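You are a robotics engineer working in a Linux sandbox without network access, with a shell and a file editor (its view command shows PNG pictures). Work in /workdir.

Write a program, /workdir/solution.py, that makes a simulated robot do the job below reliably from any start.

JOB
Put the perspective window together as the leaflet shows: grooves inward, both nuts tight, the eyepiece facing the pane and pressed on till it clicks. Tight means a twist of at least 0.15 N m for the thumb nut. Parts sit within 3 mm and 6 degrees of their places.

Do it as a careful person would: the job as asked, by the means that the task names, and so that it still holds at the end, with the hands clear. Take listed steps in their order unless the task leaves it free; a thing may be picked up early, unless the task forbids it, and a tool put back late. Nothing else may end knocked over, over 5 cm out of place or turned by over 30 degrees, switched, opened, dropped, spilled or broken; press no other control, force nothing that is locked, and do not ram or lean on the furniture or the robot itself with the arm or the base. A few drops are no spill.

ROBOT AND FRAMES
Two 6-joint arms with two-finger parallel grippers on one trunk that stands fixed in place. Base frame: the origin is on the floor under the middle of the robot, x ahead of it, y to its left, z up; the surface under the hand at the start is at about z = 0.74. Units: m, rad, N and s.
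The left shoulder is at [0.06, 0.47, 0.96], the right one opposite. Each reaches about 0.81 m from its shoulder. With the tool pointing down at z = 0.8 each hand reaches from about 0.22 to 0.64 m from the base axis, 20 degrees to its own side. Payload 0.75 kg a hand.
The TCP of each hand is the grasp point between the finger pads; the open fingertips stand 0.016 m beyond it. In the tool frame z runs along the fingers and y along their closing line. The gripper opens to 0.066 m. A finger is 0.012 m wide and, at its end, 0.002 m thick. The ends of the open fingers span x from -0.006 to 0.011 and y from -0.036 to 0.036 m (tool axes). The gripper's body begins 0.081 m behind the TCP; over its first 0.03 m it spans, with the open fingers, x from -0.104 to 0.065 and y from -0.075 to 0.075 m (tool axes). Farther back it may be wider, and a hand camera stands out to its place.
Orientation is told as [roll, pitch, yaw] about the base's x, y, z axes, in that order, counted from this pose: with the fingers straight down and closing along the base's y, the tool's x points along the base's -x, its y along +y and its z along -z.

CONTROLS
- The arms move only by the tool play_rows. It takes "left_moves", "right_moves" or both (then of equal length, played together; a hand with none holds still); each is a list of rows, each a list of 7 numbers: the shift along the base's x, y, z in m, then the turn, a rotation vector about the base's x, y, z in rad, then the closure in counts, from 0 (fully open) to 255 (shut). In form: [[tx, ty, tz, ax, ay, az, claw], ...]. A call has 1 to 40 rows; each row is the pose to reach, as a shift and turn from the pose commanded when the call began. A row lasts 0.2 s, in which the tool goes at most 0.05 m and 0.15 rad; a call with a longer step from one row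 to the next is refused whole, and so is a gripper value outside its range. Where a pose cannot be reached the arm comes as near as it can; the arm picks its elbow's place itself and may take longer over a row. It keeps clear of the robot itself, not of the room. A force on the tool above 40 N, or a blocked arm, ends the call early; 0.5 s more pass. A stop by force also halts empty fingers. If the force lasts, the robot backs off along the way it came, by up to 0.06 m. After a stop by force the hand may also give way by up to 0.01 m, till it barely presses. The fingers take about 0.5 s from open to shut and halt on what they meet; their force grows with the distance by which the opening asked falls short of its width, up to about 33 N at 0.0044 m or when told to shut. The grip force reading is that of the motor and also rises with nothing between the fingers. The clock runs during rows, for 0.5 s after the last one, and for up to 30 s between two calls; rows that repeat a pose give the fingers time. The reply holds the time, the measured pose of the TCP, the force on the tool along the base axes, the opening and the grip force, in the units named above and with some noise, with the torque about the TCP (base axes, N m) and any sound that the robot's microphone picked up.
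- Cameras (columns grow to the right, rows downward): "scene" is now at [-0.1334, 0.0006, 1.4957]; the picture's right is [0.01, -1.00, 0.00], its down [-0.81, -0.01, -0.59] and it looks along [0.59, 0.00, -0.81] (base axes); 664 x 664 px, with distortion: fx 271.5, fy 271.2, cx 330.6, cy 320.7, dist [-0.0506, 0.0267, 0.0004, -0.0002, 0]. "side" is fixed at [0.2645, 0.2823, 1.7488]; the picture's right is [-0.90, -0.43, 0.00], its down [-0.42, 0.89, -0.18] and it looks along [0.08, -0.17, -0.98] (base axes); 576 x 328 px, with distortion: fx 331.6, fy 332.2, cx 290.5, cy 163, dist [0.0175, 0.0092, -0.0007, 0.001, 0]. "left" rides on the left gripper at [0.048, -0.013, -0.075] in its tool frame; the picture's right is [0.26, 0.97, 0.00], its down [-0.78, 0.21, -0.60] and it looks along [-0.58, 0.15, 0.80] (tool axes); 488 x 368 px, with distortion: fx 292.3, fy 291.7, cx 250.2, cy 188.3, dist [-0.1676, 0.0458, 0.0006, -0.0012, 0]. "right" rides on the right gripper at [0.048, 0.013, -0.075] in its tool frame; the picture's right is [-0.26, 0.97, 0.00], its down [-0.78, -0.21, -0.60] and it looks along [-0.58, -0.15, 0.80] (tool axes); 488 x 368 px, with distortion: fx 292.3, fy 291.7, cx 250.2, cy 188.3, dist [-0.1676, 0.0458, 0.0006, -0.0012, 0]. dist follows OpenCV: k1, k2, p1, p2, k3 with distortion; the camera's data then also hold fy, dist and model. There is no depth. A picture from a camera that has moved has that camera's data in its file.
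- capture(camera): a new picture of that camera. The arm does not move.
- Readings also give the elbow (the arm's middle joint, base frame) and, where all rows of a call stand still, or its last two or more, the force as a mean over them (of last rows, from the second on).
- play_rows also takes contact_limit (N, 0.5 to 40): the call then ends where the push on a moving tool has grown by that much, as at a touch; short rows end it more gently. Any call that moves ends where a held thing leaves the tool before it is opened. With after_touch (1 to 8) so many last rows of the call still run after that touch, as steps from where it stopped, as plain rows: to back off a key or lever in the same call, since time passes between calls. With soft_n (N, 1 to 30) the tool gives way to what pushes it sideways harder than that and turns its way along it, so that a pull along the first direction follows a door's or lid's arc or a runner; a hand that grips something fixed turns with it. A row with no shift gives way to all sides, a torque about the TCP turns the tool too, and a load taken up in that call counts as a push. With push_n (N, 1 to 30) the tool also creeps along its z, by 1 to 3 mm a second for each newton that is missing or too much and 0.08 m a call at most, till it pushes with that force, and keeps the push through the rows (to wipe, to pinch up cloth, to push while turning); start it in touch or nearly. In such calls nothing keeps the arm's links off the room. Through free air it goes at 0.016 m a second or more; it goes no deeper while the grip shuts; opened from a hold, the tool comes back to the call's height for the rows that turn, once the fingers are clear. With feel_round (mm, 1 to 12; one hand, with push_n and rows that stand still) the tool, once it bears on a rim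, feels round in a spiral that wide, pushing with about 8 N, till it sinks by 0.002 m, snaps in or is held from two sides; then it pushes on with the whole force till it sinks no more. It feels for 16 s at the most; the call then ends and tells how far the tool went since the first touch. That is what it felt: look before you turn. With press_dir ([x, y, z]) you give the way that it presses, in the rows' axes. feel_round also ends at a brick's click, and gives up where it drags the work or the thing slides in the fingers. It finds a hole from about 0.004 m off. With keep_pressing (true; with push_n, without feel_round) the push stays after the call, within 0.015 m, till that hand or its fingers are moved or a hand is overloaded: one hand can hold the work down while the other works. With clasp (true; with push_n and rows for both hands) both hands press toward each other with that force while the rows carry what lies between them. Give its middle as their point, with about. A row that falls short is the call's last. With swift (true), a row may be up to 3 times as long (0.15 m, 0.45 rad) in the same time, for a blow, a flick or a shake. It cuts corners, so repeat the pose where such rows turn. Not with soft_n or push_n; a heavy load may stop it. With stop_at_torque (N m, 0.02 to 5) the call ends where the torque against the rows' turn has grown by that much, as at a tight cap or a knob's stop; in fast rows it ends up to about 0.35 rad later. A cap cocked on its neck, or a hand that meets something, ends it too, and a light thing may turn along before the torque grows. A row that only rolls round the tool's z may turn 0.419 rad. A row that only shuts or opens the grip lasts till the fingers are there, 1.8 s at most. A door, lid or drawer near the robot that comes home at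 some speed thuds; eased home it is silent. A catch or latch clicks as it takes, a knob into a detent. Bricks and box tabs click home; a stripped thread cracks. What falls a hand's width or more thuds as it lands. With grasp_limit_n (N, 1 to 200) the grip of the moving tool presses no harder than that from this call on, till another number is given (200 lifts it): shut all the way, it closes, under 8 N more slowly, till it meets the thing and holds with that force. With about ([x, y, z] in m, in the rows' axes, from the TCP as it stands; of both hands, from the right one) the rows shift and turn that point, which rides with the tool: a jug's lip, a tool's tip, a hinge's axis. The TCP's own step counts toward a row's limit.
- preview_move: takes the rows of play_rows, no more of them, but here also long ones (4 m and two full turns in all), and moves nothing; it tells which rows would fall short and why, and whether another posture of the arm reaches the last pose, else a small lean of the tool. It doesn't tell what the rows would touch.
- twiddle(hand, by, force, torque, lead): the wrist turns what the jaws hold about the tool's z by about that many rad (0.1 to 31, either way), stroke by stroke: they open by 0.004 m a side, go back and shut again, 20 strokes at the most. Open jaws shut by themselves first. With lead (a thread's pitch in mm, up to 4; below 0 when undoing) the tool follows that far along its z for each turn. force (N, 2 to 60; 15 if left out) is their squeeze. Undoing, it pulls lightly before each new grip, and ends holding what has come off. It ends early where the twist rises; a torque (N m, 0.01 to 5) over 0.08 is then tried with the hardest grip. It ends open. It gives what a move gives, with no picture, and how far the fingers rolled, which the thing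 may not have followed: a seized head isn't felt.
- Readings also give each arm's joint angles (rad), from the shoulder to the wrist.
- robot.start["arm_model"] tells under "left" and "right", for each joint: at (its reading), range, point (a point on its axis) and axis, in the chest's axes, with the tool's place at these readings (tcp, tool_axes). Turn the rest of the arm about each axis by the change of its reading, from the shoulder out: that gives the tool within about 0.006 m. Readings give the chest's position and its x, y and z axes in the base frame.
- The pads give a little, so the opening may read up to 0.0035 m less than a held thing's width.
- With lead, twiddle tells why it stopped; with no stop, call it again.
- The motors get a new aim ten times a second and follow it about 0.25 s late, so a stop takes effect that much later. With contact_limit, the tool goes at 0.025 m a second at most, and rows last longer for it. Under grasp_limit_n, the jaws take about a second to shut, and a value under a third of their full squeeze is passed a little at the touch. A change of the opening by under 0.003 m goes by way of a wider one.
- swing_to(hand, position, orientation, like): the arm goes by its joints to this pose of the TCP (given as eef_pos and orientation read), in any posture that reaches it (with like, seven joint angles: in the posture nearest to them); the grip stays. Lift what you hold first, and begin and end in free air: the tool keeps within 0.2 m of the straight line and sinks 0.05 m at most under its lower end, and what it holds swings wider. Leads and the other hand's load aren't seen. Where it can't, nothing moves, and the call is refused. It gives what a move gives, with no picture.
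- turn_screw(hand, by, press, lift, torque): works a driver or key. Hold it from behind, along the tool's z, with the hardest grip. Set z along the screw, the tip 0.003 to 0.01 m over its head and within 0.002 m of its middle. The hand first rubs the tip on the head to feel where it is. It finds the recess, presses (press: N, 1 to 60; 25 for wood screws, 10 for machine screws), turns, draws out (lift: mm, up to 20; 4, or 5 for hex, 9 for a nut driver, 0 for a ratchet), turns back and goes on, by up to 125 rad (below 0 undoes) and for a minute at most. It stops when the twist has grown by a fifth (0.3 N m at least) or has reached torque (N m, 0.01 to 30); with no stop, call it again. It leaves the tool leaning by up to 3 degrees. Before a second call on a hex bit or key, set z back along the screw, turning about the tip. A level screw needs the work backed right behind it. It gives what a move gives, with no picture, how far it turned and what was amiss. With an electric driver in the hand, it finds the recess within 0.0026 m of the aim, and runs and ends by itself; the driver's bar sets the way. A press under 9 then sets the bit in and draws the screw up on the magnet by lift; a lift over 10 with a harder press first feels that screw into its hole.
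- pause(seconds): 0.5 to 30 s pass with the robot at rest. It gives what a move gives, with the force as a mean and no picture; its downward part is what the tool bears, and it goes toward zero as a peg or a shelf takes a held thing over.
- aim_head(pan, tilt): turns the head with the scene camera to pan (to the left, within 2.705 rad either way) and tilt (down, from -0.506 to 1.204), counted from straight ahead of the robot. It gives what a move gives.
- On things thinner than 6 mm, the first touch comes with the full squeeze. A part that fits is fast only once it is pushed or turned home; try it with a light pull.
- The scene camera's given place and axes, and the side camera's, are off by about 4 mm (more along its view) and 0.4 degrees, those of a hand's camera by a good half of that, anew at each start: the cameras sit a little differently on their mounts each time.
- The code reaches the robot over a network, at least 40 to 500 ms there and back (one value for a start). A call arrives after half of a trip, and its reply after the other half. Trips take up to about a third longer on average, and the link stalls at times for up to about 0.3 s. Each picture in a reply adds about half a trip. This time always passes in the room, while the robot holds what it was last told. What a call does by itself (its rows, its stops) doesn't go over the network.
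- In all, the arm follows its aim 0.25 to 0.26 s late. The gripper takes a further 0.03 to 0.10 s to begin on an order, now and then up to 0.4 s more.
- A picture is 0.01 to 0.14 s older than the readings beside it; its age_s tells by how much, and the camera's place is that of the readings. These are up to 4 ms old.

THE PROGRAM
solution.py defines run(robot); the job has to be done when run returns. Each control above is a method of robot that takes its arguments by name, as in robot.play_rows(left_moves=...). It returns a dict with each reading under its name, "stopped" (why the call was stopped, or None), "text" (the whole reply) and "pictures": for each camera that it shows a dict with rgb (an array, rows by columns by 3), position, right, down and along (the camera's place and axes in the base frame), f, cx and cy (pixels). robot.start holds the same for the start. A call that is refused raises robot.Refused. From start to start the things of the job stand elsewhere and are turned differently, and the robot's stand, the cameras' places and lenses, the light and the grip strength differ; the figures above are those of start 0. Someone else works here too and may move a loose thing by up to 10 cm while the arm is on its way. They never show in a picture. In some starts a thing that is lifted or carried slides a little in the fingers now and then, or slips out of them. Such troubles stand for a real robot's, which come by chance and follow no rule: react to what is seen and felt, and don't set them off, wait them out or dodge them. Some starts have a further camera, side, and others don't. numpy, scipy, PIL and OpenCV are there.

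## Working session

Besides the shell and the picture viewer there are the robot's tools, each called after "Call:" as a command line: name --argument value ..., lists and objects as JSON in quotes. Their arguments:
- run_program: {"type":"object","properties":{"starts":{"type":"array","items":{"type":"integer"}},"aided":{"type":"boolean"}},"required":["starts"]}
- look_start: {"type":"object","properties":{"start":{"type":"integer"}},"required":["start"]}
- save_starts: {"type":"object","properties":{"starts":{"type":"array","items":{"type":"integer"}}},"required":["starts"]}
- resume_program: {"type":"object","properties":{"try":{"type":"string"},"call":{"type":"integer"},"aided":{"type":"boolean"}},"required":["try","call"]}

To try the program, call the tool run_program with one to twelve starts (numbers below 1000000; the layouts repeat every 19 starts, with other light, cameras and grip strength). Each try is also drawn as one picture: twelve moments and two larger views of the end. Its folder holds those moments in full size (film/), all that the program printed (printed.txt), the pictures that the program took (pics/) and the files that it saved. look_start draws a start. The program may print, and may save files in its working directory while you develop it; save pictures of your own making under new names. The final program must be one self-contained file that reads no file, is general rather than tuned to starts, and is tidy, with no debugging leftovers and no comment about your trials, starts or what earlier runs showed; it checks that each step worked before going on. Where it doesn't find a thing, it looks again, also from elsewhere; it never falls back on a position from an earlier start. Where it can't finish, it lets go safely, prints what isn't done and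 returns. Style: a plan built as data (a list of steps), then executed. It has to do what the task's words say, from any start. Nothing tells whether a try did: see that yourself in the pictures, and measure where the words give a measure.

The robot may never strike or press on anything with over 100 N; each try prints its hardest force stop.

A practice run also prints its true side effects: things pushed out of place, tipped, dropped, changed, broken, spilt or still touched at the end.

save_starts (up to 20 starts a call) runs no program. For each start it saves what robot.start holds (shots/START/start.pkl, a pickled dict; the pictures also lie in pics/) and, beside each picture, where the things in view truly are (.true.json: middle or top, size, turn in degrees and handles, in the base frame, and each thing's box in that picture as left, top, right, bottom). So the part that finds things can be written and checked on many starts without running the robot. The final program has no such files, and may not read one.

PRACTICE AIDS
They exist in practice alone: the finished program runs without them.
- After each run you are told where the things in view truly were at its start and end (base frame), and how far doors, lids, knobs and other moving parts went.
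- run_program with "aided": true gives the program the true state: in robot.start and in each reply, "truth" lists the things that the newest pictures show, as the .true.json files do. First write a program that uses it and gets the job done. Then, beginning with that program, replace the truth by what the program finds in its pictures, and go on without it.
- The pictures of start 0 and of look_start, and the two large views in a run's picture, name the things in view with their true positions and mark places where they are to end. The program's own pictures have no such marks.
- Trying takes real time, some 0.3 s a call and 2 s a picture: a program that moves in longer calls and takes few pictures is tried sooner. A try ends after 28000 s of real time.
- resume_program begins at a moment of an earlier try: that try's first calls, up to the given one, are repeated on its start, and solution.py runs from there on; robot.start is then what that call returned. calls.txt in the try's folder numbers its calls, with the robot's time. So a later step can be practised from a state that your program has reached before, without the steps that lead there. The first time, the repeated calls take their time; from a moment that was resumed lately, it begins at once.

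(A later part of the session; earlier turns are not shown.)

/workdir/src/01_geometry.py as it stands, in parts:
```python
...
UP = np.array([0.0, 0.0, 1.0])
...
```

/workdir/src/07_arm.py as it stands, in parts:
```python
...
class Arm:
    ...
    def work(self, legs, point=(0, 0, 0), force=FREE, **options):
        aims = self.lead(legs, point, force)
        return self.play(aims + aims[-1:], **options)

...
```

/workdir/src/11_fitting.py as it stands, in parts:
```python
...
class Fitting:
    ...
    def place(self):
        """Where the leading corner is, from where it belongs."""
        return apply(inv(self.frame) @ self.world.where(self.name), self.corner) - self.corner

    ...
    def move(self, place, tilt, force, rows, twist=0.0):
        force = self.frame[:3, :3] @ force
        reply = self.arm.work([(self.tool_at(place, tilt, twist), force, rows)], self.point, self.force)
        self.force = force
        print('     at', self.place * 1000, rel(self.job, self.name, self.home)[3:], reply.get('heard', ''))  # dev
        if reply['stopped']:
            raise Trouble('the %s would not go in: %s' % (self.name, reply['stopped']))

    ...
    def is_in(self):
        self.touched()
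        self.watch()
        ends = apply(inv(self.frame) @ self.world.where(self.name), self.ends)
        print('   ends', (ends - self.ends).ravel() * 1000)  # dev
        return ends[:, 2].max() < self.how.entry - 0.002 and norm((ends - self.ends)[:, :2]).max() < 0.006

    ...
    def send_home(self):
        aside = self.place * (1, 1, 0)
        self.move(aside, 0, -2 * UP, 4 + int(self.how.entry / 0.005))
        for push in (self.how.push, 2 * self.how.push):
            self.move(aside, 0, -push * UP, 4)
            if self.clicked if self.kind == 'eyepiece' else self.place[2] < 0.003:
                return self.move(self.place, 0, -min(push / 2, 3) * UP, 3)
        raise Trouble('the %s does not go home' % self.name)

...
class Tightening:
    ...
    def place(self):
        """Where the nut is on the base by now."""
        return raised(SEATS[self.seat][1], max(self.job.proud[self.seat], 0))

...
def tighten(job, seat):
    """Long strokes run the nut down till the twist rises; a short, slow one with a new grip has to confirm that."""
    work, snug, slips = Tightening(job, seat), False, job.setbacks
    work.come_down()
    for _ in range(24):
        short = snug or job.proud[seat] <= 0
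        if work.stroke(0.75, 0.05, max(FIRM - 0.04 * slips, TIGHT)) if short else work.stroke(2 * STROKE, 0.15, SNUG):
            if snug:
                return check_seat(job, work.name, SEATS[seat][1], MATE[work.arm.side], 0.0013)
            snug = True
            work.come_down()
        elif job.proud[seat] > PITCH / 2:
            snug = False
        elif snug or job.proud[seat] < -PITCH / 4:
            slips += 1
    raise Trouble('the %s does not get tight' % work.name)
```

View /tmp/m.png

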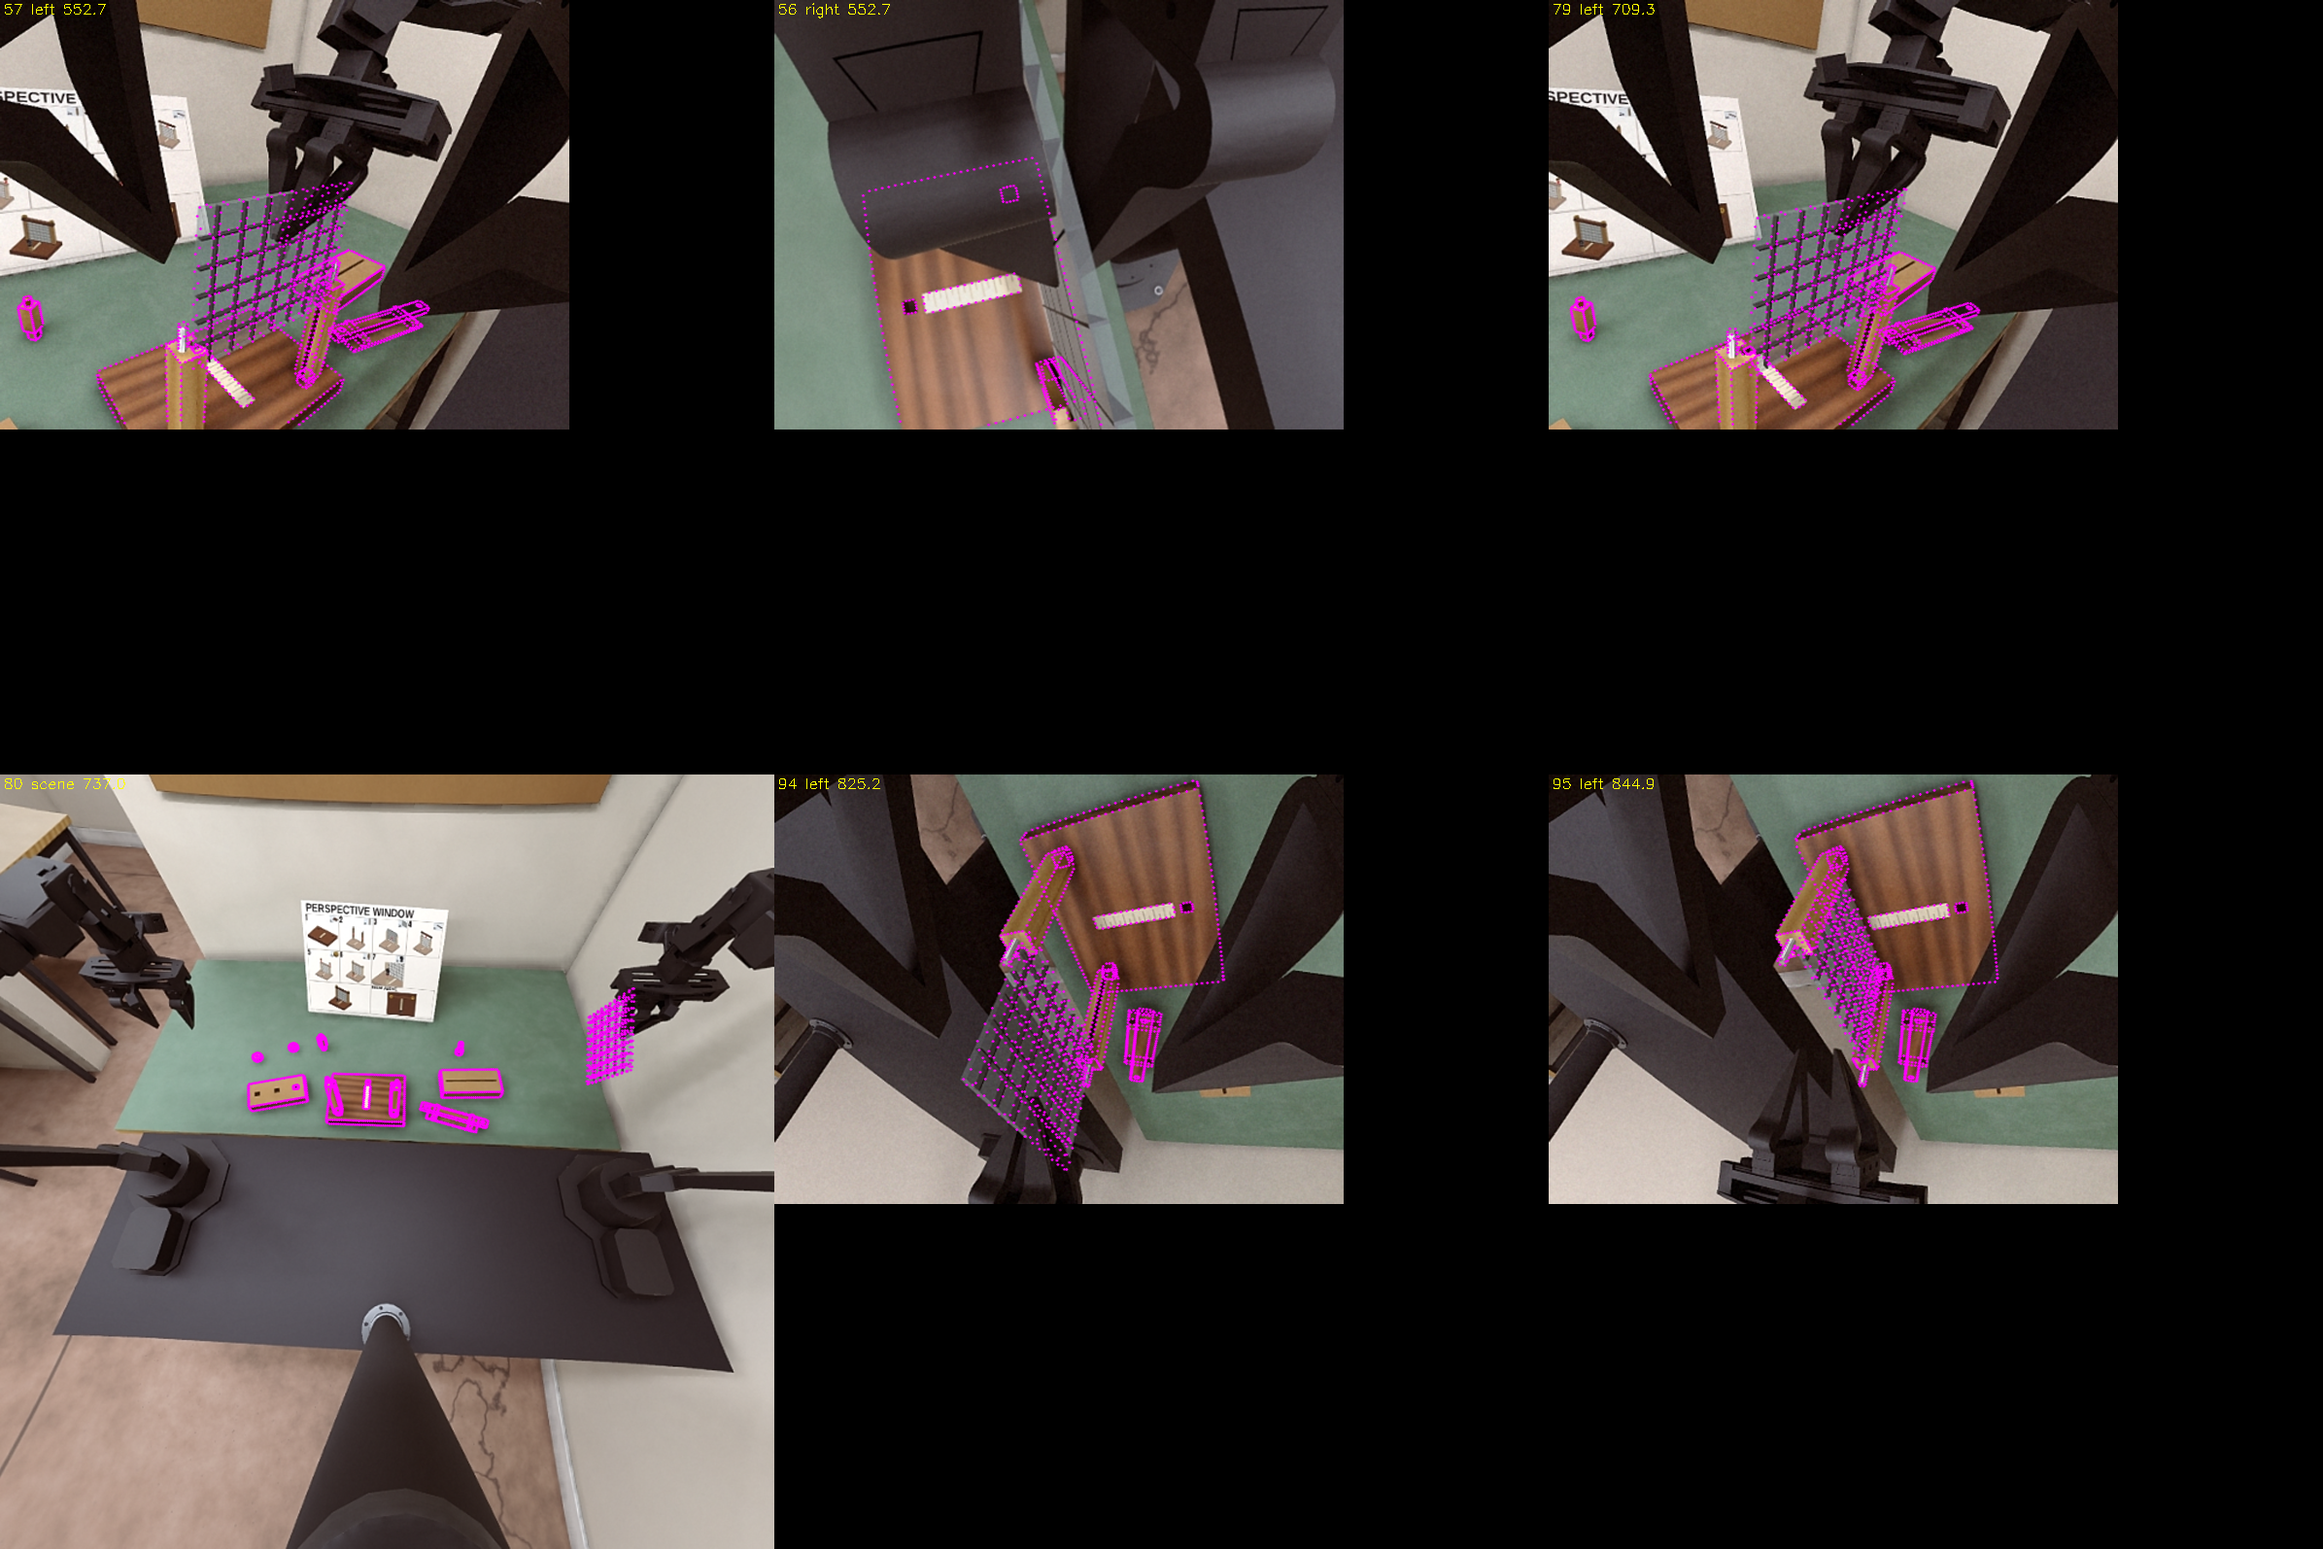

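```bash
cd /workdir && python - <<'E'
from dev.ed import *
sub('11',"""            self.move(aside, 0, -push * UP, 4)
            if self.clicked if""","""            self.move(aside, 0, -push * UP, 4)
            if self.kind != 'eyepiece' and self.place[2] > 0.003:
                self.is_in()  # it may have slid in the fingers
            if self.clicked if""")
E
grep -B4 -A1 "not recognised from above" runs/044_start182/debug.txt | cut -c1-170; grep -B6 -A1 "does not sit" runs/044_start185/debug.txt | cut -c1-170; t=$(grep -A2 "not recognised from above" runs/044_start182/debug.txt | grep -o ' t [0-9.]*' | cut -c4-); python dev/see.py 044_start182 | awk -v t=$t '$2>t-25 && $2<=t' | cut -c1-200;  t=$(grep -A2 "does not sit" runs/044_start185/debug.txt | grep -o ' t [0-9.]*' | cut -c4-); python dev/see.py 044_start185 | awk -v t=$t '$2>t-45 && $2<=t' | cut -c1-200
```

```text
     stroke 0.15 2.03 [ 0.2  1.  -0.9] 4.99 0.023 0.13 8.8 False 
     stroke 0.15 1.23 [ 0.   1.  -1.3] 4.99 0.023 0.18 9.3 False 
   [1067.3] play_rows {'stop_at_torque': 0.15} stopped: stopped in row 23 (right hand): the torque grew by the amount asked; the commanded pose is now the measured one | 
     stroke 0.15 0.44 [-4.3  1.1 -3.1] 3.19 0.0228 -0.28 3.0 True 
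tighten the second nut: the base is not recognised from above
** tighten the second nut False base [343.  -3.] -176 est [-7.  -0.2 31. ] second nut [-0.5 -0.4  0. ] 113 real 1590 cpu 129
     stroke 0.15 0.43 [-1.  -1.3 -0.7] 3.04 0.0229 -0.1 -0.8 True 
   [916.0] play_rows {'stop_at_torque': 0.28} stopped: stopped in row 17 (right hand): the torque grew by the amount asked; the commanded pose is now the measured one | 
     stroke 0.28 -0.05 [ 4.1 -1.7 -0.8] 0.71 0.022 -0.04 -1.0 True 
   sits nut 1:- base:0.93/0 [0. 0. 0. 0. 0. 0.] [ 0.6  0.6  3.  20.  20.  30. ]
   sits nut 1:0.79/0 base:0.94/1 [ 0.1  0.1  1.5  2.7  5.7 -0. ] [ 0.3  0.3  0.6 14.2 14.5 30. ]
   sits nut 1:0.81/1 base:0.92/1 [-0.1 -0.1  1.7  8.3  8.2 -0. ] [ 0.2  0.3  0.6 14.4 13.8 30. ]
tighten the first nut: the nut 1 does not sit in its place
** tighten the first nut False base [340. -15.] 88 est [-3.2  3.9 -9.1] first nut [0.3 0.3 0. ] 40 real 1417 cpu 164
85 1079.6 right base:0.76/0 upright 2:0.57/7 nut 2:0.17/5
86 1079.6 left upright holder:0.78/0
87 1087.0 left base:0.27/11 upright 1:0.36/15 upright 2:0.42/4 pane:0.36/6
99 897.4 right eyepiece:0.68/1 base:0.96/1 upright 1:0.82/0 rail:0.81/1 upright 2:0.46/1 nut 1:0.70/1
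100 897.4 left upright holder:0.88/1
101 903.6 left base:0.94/2 upright 2:0.50/1 pane:0.61/2
102 920.5 left base:0.93/0 upright 2:0.81/1 pane:0.63/0
103 931.4 left base:0.94/1 eyepiece:0.58/0 upright 1:0.41/1 rail:0.68/1 upright 2:0.49/0 nut 1:0.79/0
104 934.7 left base:0.92/1 eyepiece:0.62/1 upright 1:0.59/1 upright 2:0.41/2 rail:0.63/1 nut 1:0.81/1
```

```bash
cd /workdir && python - <<'E'
from dev.ed import *
sub('11',"MATE[work.arm.side], 0.0013)","MATE[work.arm.side], 0.0013 + 0.0003 * job.setbacks)")
E
grep -H -E "slipped|left the tool|thud" runs/0[34]*/debug.txt | cut -c1-200; ls -d runs/03[3-9]* runs/04* | wc -l; grep -E "^(\*\*|stand the post)" runs/036_start128/debug.txt | cut -c1-120 | tail -12; cat src/02_kinematics.py src/03_shape.py
```

```text
runs/033_start99/debug.txt:   [1285.7] play_rows {'stop_at_torque': 0.27} stopped: stopped in row 13 (left hand): the held thing left the tool; the commanded pose is now the measured one | stops so fa
runs/035_start111/debug.txt:start the second nut: the nut 2 has slipped out of the fingers
runs/035_start111/debug.txt:   [969.0] swing_to {'hand': 'left', 'position': [0.3054186079198419, 0.42116483907242075, 1.0832617452542297], 'orientation': [0.008987294359067938, -0.023279747371727222,
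runs/042_start147/debug.txt:   [788.5] play_rows {'stop_at_torque': 0.18} stopped: stopped in row 11 (right hand): the held thing left the tool; the commanded pose is now the measured one | 
73
** start the first nut True base [342. -15.] 90 est [-1.8  3.8 -2.8] first nut [0. 0. 6.] 107 real 812 cpu 112
** tighten the first nut True base [342. -15.] 90 est [-2.5  3.1 -6.5] first nut [-1.  0.  0.] 82 real 1099 cpu 118
** start the second nut True base [342. -15.] 90 est [-2.9  3.2 -5.6] second nut [0. 0. 6.] 18 real 1159 cpu 127
** tighten the second nut True base [342. -15.] 90 est [-3.   3.3 -3.5] second nut [0. 0. 0.] -10 real 1475 cpu 132
stand the post in the base: the post is not recognised from close by
** stand the post in the base False base [342. -15.] 90 est [-3.   3.2 -3.9] second nut [0. 0. 0.] -10 real 1500 cpu 137
stand the post in the base: the post is not recognised from close by
** stand the post in the base False base [342. -15.] 90 est [-2.   3.5 -5.9] second nut [0. 0. 0.] -10 real 1574 cpu 155
stand the post in the base: the post is not recognised from above
** stand the post in the base False base [342. -15.] 90 est [-1.8  3.4 -5.2] second nut [0. 0. 0.] -10 real 1652 cpu 174
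stand the post in the base: the post is not recognised from close by
** stand the post in the base False base [342. -15.] 90 est [-1.7  3.  -5.7] second nut [0. 0. 0.] -10 real 1724 cpu 189
# ---------------------------------------------------------------- the arms' build

UPPER_ARM, FOREARM, HAND = 0.30585, 0.3000, 0.19975
CRANK = 0.1985
SHOULDER = {'left': np.array([0.06, 0.47, 0.96]), 'right': np.array([0.06, -0.47, 0.96])}
LENS = {'left': (0.048, -0.013, -0.075), 'right': (0.048, 0.013, -0.075)}
JOINT_LOW = np.array([-2.2, -1.5, 0.42, -2.6, 0.25, -2.95])
JOINT_HIGH = np.array([2.2, 1.15, 2.85, 2.6, 2.12, 2.95])
FLANGE = np.array([[0.0, 0, 1], [0, 1, 0], [-1, 0, 0]])
OPEN = 0.066


def chain(side, q):
    """Elbow, wrist, tool pose and the six joint axes; q may be a stack of postures."""
    q = np.asarray(q)
    waist = spin(2, q[..., 0])
    upper = waist @ spin(1, q[..., 1] + CRANK - np.pi / 2)
    fore = upper @ spin(1, q[..., 2] - CRANK)
    rolled = fore @ spin(0, q[..., 3])
    bent = rolled @ spin(1, q[..., 4])
    elbow = SHOULDER[side] + upper[..., 0] * UPPER_ARM
    wrist = elbow + fore[..., 0] * FOREARM
    tool = np.zeros(q.shape[:-1] + (4, 4))
    tool[..., :3, :3] = bent @ spin(0, q[..., 5]) @ FLANGE
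    tool[..., :3, 3] = wrist + bent[..., 0] * HAND
    tool[..., 3, 3] = 1
    axes = (waist[..., 2], waist[..., 1], waist[..., 1], fore[..., 0], rolled[..., 1], bent[..., 0])
    return elbow, wrist, tool, axes


def forward(side, q):
    return chain(side, q)[2]


def joint_twists(side, q):
    elbow, wrist, _, axes = chain(side, q)
    points = (SHOULDER[side], SHOULDER[side], elbow, wrist, wrist, wrist)
    return np.vstack([np.cross(points, axes).T, np.transpose(axes)])


def solve(side, tool):
    """The elbow-up posture for a tool pose, or for a stack of them."""
    w = tool[..., :3, 3] - tool[..., :3, 2] * HAND - SHOULDER[side]
    cos = (np.sum(w * w, -1) - UPPER_ARM ** 2 - FOREARM ** 2) / (2 * UPPER_ARM * FOREARM)
    bend = np.arccos(np.clip(cos, -1, 1))
    waist = np.arctan2(w[..., 1], w[..., 0])
    rise = (np.arctan2(w[..., 2], norm(w[..., :2]))
            + np.arctan2(FOREARM * np.sin(bend), UPPER_ARM + FOREARM * np.cos(bend)))
    m = spin(1, rise - bend) @ spin(2, -waist) @ tool[..., :3, :3]
    roll = np.arctan2(m[..., 1, 2], -m[..., 2, 2])
    pitch = np.arccos(np.clip(m[..., 0, 2], -1, 1))
    m = spin(1, -pitch) @ spin(0, -roll) @ m
    return np.stack([waist, np.pi / 2 - rise - CRANK, bend + CRANK, roll, pitch,
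                     np.arctan2(m[..., 2, 1], m[..., 1, 1])], -1)


def slack(q):
    """How far a posture is from the nearest joint limit; negative when out of reach."""
    return np.minimum(q - JOINT_LOW, JOINT_HIGH - q).min(-1)


def strain(q):
    """A cost that grows as a posture nears its limits, and is infinite beyond them."""
    gaps = np.minimum(q - JOINT_LOW, JOINT_HIGH - q)
    cost = np.sum((1 - gaps / [0.3, 0.3, 0.5, 0.3, 0.35, 0.3]).clip(0) ** 2, -1) + 0.1 * q[..., 3] ** 2 + 0.02 * q[..., 5] ** 2
    return np.where(gaps.min(-1) > 0, cost, np.inf)


# ---------------------------------------------------------------- shapes

class Shape:
    """A thing in its own frame: points on its edges, and the convex solids that it is made of.

    An edge point is a row of place, direction and the way to its darker side (zero if unknown).
    """

    def __init__(self, step=0.003):
        self.step, self.marks = step, np.zeros((0, 9))
        self.solids, self.rods, self.bars, self.boxes = [], [], [], []

    def mark(self, points, tangents, darker=0.0):
        self.marks = np.vstack([self.marks, np.hstack(np.broadcast_arrays(points, tangents, darker))])
        return self

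    def line(self, a, b, step=None, darker=0.0):
        a, b = np.array(a, float), np.array(b, float)
        count = max(3, int(norm(b - a) / (step or self.step)))
        return self.mark(np.linspace(a, b, count + 2)[1:-1], (b - a) / norm(b - a), darker)

    def loop(self, corners, step=None, dark=0):
        """Corners counter-clockwise from above; dark is 1 if the inside is darker, -1 if lighter."""
        for a, b in zip(np.roll(corners, 1, 0), corners):
            self.line(a, b, step, dark * np.cross(UP, b - a) / norm(b - a))
        return self

    def rect(self, x, y, z, step=None, dark=0):
        return self.loop([(x[0], y[0], z), (x[1], y[0], z), (x[1], y[1], z), (x[0], y[1], z)], step, dark)

    def block(self, x, y, z):
        low, high = np.transpose([x, y, z])
        self.solids.append((np.vstack([np.eye(3), -np.eye(3)]), np.r_[high, -low]))
        self.boxes.append((low, high))
        return self

    def box(self, x, y, z, step=None):
        self.rect(x, y, z[0], step).rect(x, y, z[1], step)
        for a in x:
            for b in y:
                self.line((a, b, z[0]), (a, b, z[1]), step)
        return self.block(x, y, z)

    def ring(self, centre, radius, axis=2, count=20, dark=0):
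        spokes = self.spokes(axis, count)
        return self.mark(centre + radius * spokes, np.cross(np.eye(3)[axis], spokes), -dark * spokes)

    def bar(self, a, b, half):
        """A thin dark bar from a to b, of which only the outline shows."""
        self.bars.append((np.array(a, float), np.array(b, float), np.array(half)))
        return self

    @staticmethod
    def spokes(axis, count):
        angle = (np.arange(count) + 0.5) * 2 * np.pi / count
        return np.roll(np.c_[np.cos(angle), np.sin(angle), 0 * angle], axis + 1, 1)

    def rod(self, foot, radius, length, axis=2, count=20, rims=(0, 1)):
        foot, along = np.array(foot, float), np.eye(3)[axis]
        for end in rims:
            self.ring(foot + along * length * end, radius, axis, count)
        planes = np.vstack([self.spokes(axis, 16), along, -along])
        self.solids.append((planes, planes @ foot + np.r_[np.full(16, radius * 0.985), length, 0]))
        self.boxes.append((foot - radius * (1 - along), foot + radius * (1 - along) + along * length))
        self.rods.append((foot, along, radius, length))
        return self

    def hull(self, corners):
        planes = np.unique(ConvexHull(corners).equations.round(7), axis=0)
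        self.solids.append((planes[:, :3], -planes[:, 3]))
        return self

    def edges(self, eye):
        """All edge points, with the outlines of rods and bars as seen from eye. A grid seen edge-on has none."""
        seen = Shape(0.0015)
        if self.bars and abs(eye[1]) < 0.33 * norm(eye - self.marks[:, :3].mean(0)):
            return seen.marks
        for foot, along, radius, length in self.rods:
            out = eye - foot - along * ((eye - foot) @ along)
            far = norm(out)
            if far > 1.5 * radius:
                across = np.cross(along, out / far) * np.sqrt(1 - (radius / far) ** 2)
                for sign in (1, -1):
                    start = foot + radius * (out * radius / far ** 2 + sign * across)
                    seen.line(start, start + along * length)
        for a, b, half in self.bars:
            across = np.cross(b - a, eye - a)
            for side in (across / norm(across), -across / norm(across)):
                seen.line(a + np.sign(side) * half, b + np.sign(side) * half, 0.0035, -side)
        return np.vstack([self.marks, seen.marks])

    def hides(self, points, eye, grow=-0.0002):
        hidden = np.zeros(len(points), bool)
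        for planes, limits in self.solids:
            rate = (eye - points) @ planes.T
            rate[abs(rate) < 1e-12] = 1e-12
            share = (limits + grow - points @ planes.T) / rate
            hidden |= np.where(rate < 0, share, 0).max(1).clip(0) < np.where(rate > 0, share, 1).min(1).clip(None, 1)
        return hidden

    def distance(self, points):
        """Distance from points to the boxes round the solids; negative inside."""
        low, high = np.transpose(self.boxes, (1, 0, 2))
        over = np.maximum(low - points[..., None, :], points[..., None, :] - high)
        return (norm(over.clip(0)) + over.max(-1).clip(None, 0)).min(-1)

    def core(self, count):
        """Points spread through the solids."""
        rng = np.random.default_rng(0)
        points = np.vstack([rng.uniform(low, high, (int(np.prod(np.sort(high - low)[1:]) * 2e6) + 1, 3)) for low, high in self.boxes])
        if self.solids:
            points = points[np.any([(points @ planes.T < limits).all(1) for planes, limits in self.solids], 0)]
        return rng.permutation(points)[:count]

    def skin(self, step=0.012):
        """Points along the edges of the boxes round the solids."""
        wire = Shape(step)
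        for low, high in self.boxes:
            wire.box(*zip(low, high)).mark(np.array(list(itertools.product(*zip(low, high)))), 0.0)
        return wire.marks[:, :3]


def span(half, middle=0.0):
    return middle - half, middle + half
```

```bash
cd /workdir && cat dev/clean.sh && ls src bak runs | head -100 && wc -l src/*.py
```

```text
#!/bin/bash
# final build
cd /workdir; cat src/*.py | grep -v '# dev$' | python -c "import sys; print(sys.stdin.read().rstrip())" > solution.py; python -c "import solution" && wc -l solution.py
bak:
src_042
src_044
src_0630
src_0830
src_1000
src_1210
src_1320
src_1430
src_1545

runs:
002_start0
003_start0
004_start0
005_start0
006_start0
007_start0
008_start0
009_start0
009_start6
009_start7
010_start0
010_start6
011_start0
011_start6
012_start0
013_start12
014_start8
015_start6
016_start6
017_start6
018_start6
019_start6
020_start6
021_start6
022_start6
023_start6
024_start6
025_start6
026_start1
026_start11
026_start14
026_start17
026_start3
026_start9
027_start6
028_start0
028_start15
028_start25
028_start7
029_start15
029_start25
029_start44
029_start7
030_start7
031_start7
032_start7
033_start100
033_start101
033_start103
033_start104
033_start105
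033_start106
033_start107
033_start95
033_start96
033_start97
033_start98
033_start99
034_start105
034_start108
034_start97
034_start98
035_start108
035_start109
035_start110
035_start111
036_start112
036_start113
036_start114
036_start115
036_start116
036_start117
036_start119
036_start120
036_start122
036_start125
036_start127
036_start128
037_start115
038_start136
038_start137
038_start138
038_start139
038_start140
038_start141
038_start142
038_start143
038_start145
   130 src/01_geometry.py
    68 src/02_kinematics.py
   126 src/03_shape.py
   113 src/04_parts.py
   133 src/05_view.py
   228 src/06_world.py
   192 src/07_arm.py
   115 src/08_search.py
   253 src/09_job.py
   197 src/10_hands.py
   322 src/11_fitting.py
   260 src/12_layout.py
   140 src/13_plan.py
  2277 total
```

```bash
cd /workdir && diff -r bak/src_044 src
```

```text
diff -r bak/src_044/11_fitting.py src/11_fitting.py
195a196,197
>             if self.kind != 'eyepiece' and self.place[2] > 0.003:
>                 self.is_in()  # it may have slid in the fingers
311c313
<                 return check_seat(job, work.name, SEATS[seat][1], MATE[work.arm.side], 0.0013)
---
>                 return check_seat(job, work.name, SEATS[seat][1], MATE[work.arm.side], 0.0013 + 0.0003 * job.setbacks)
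```

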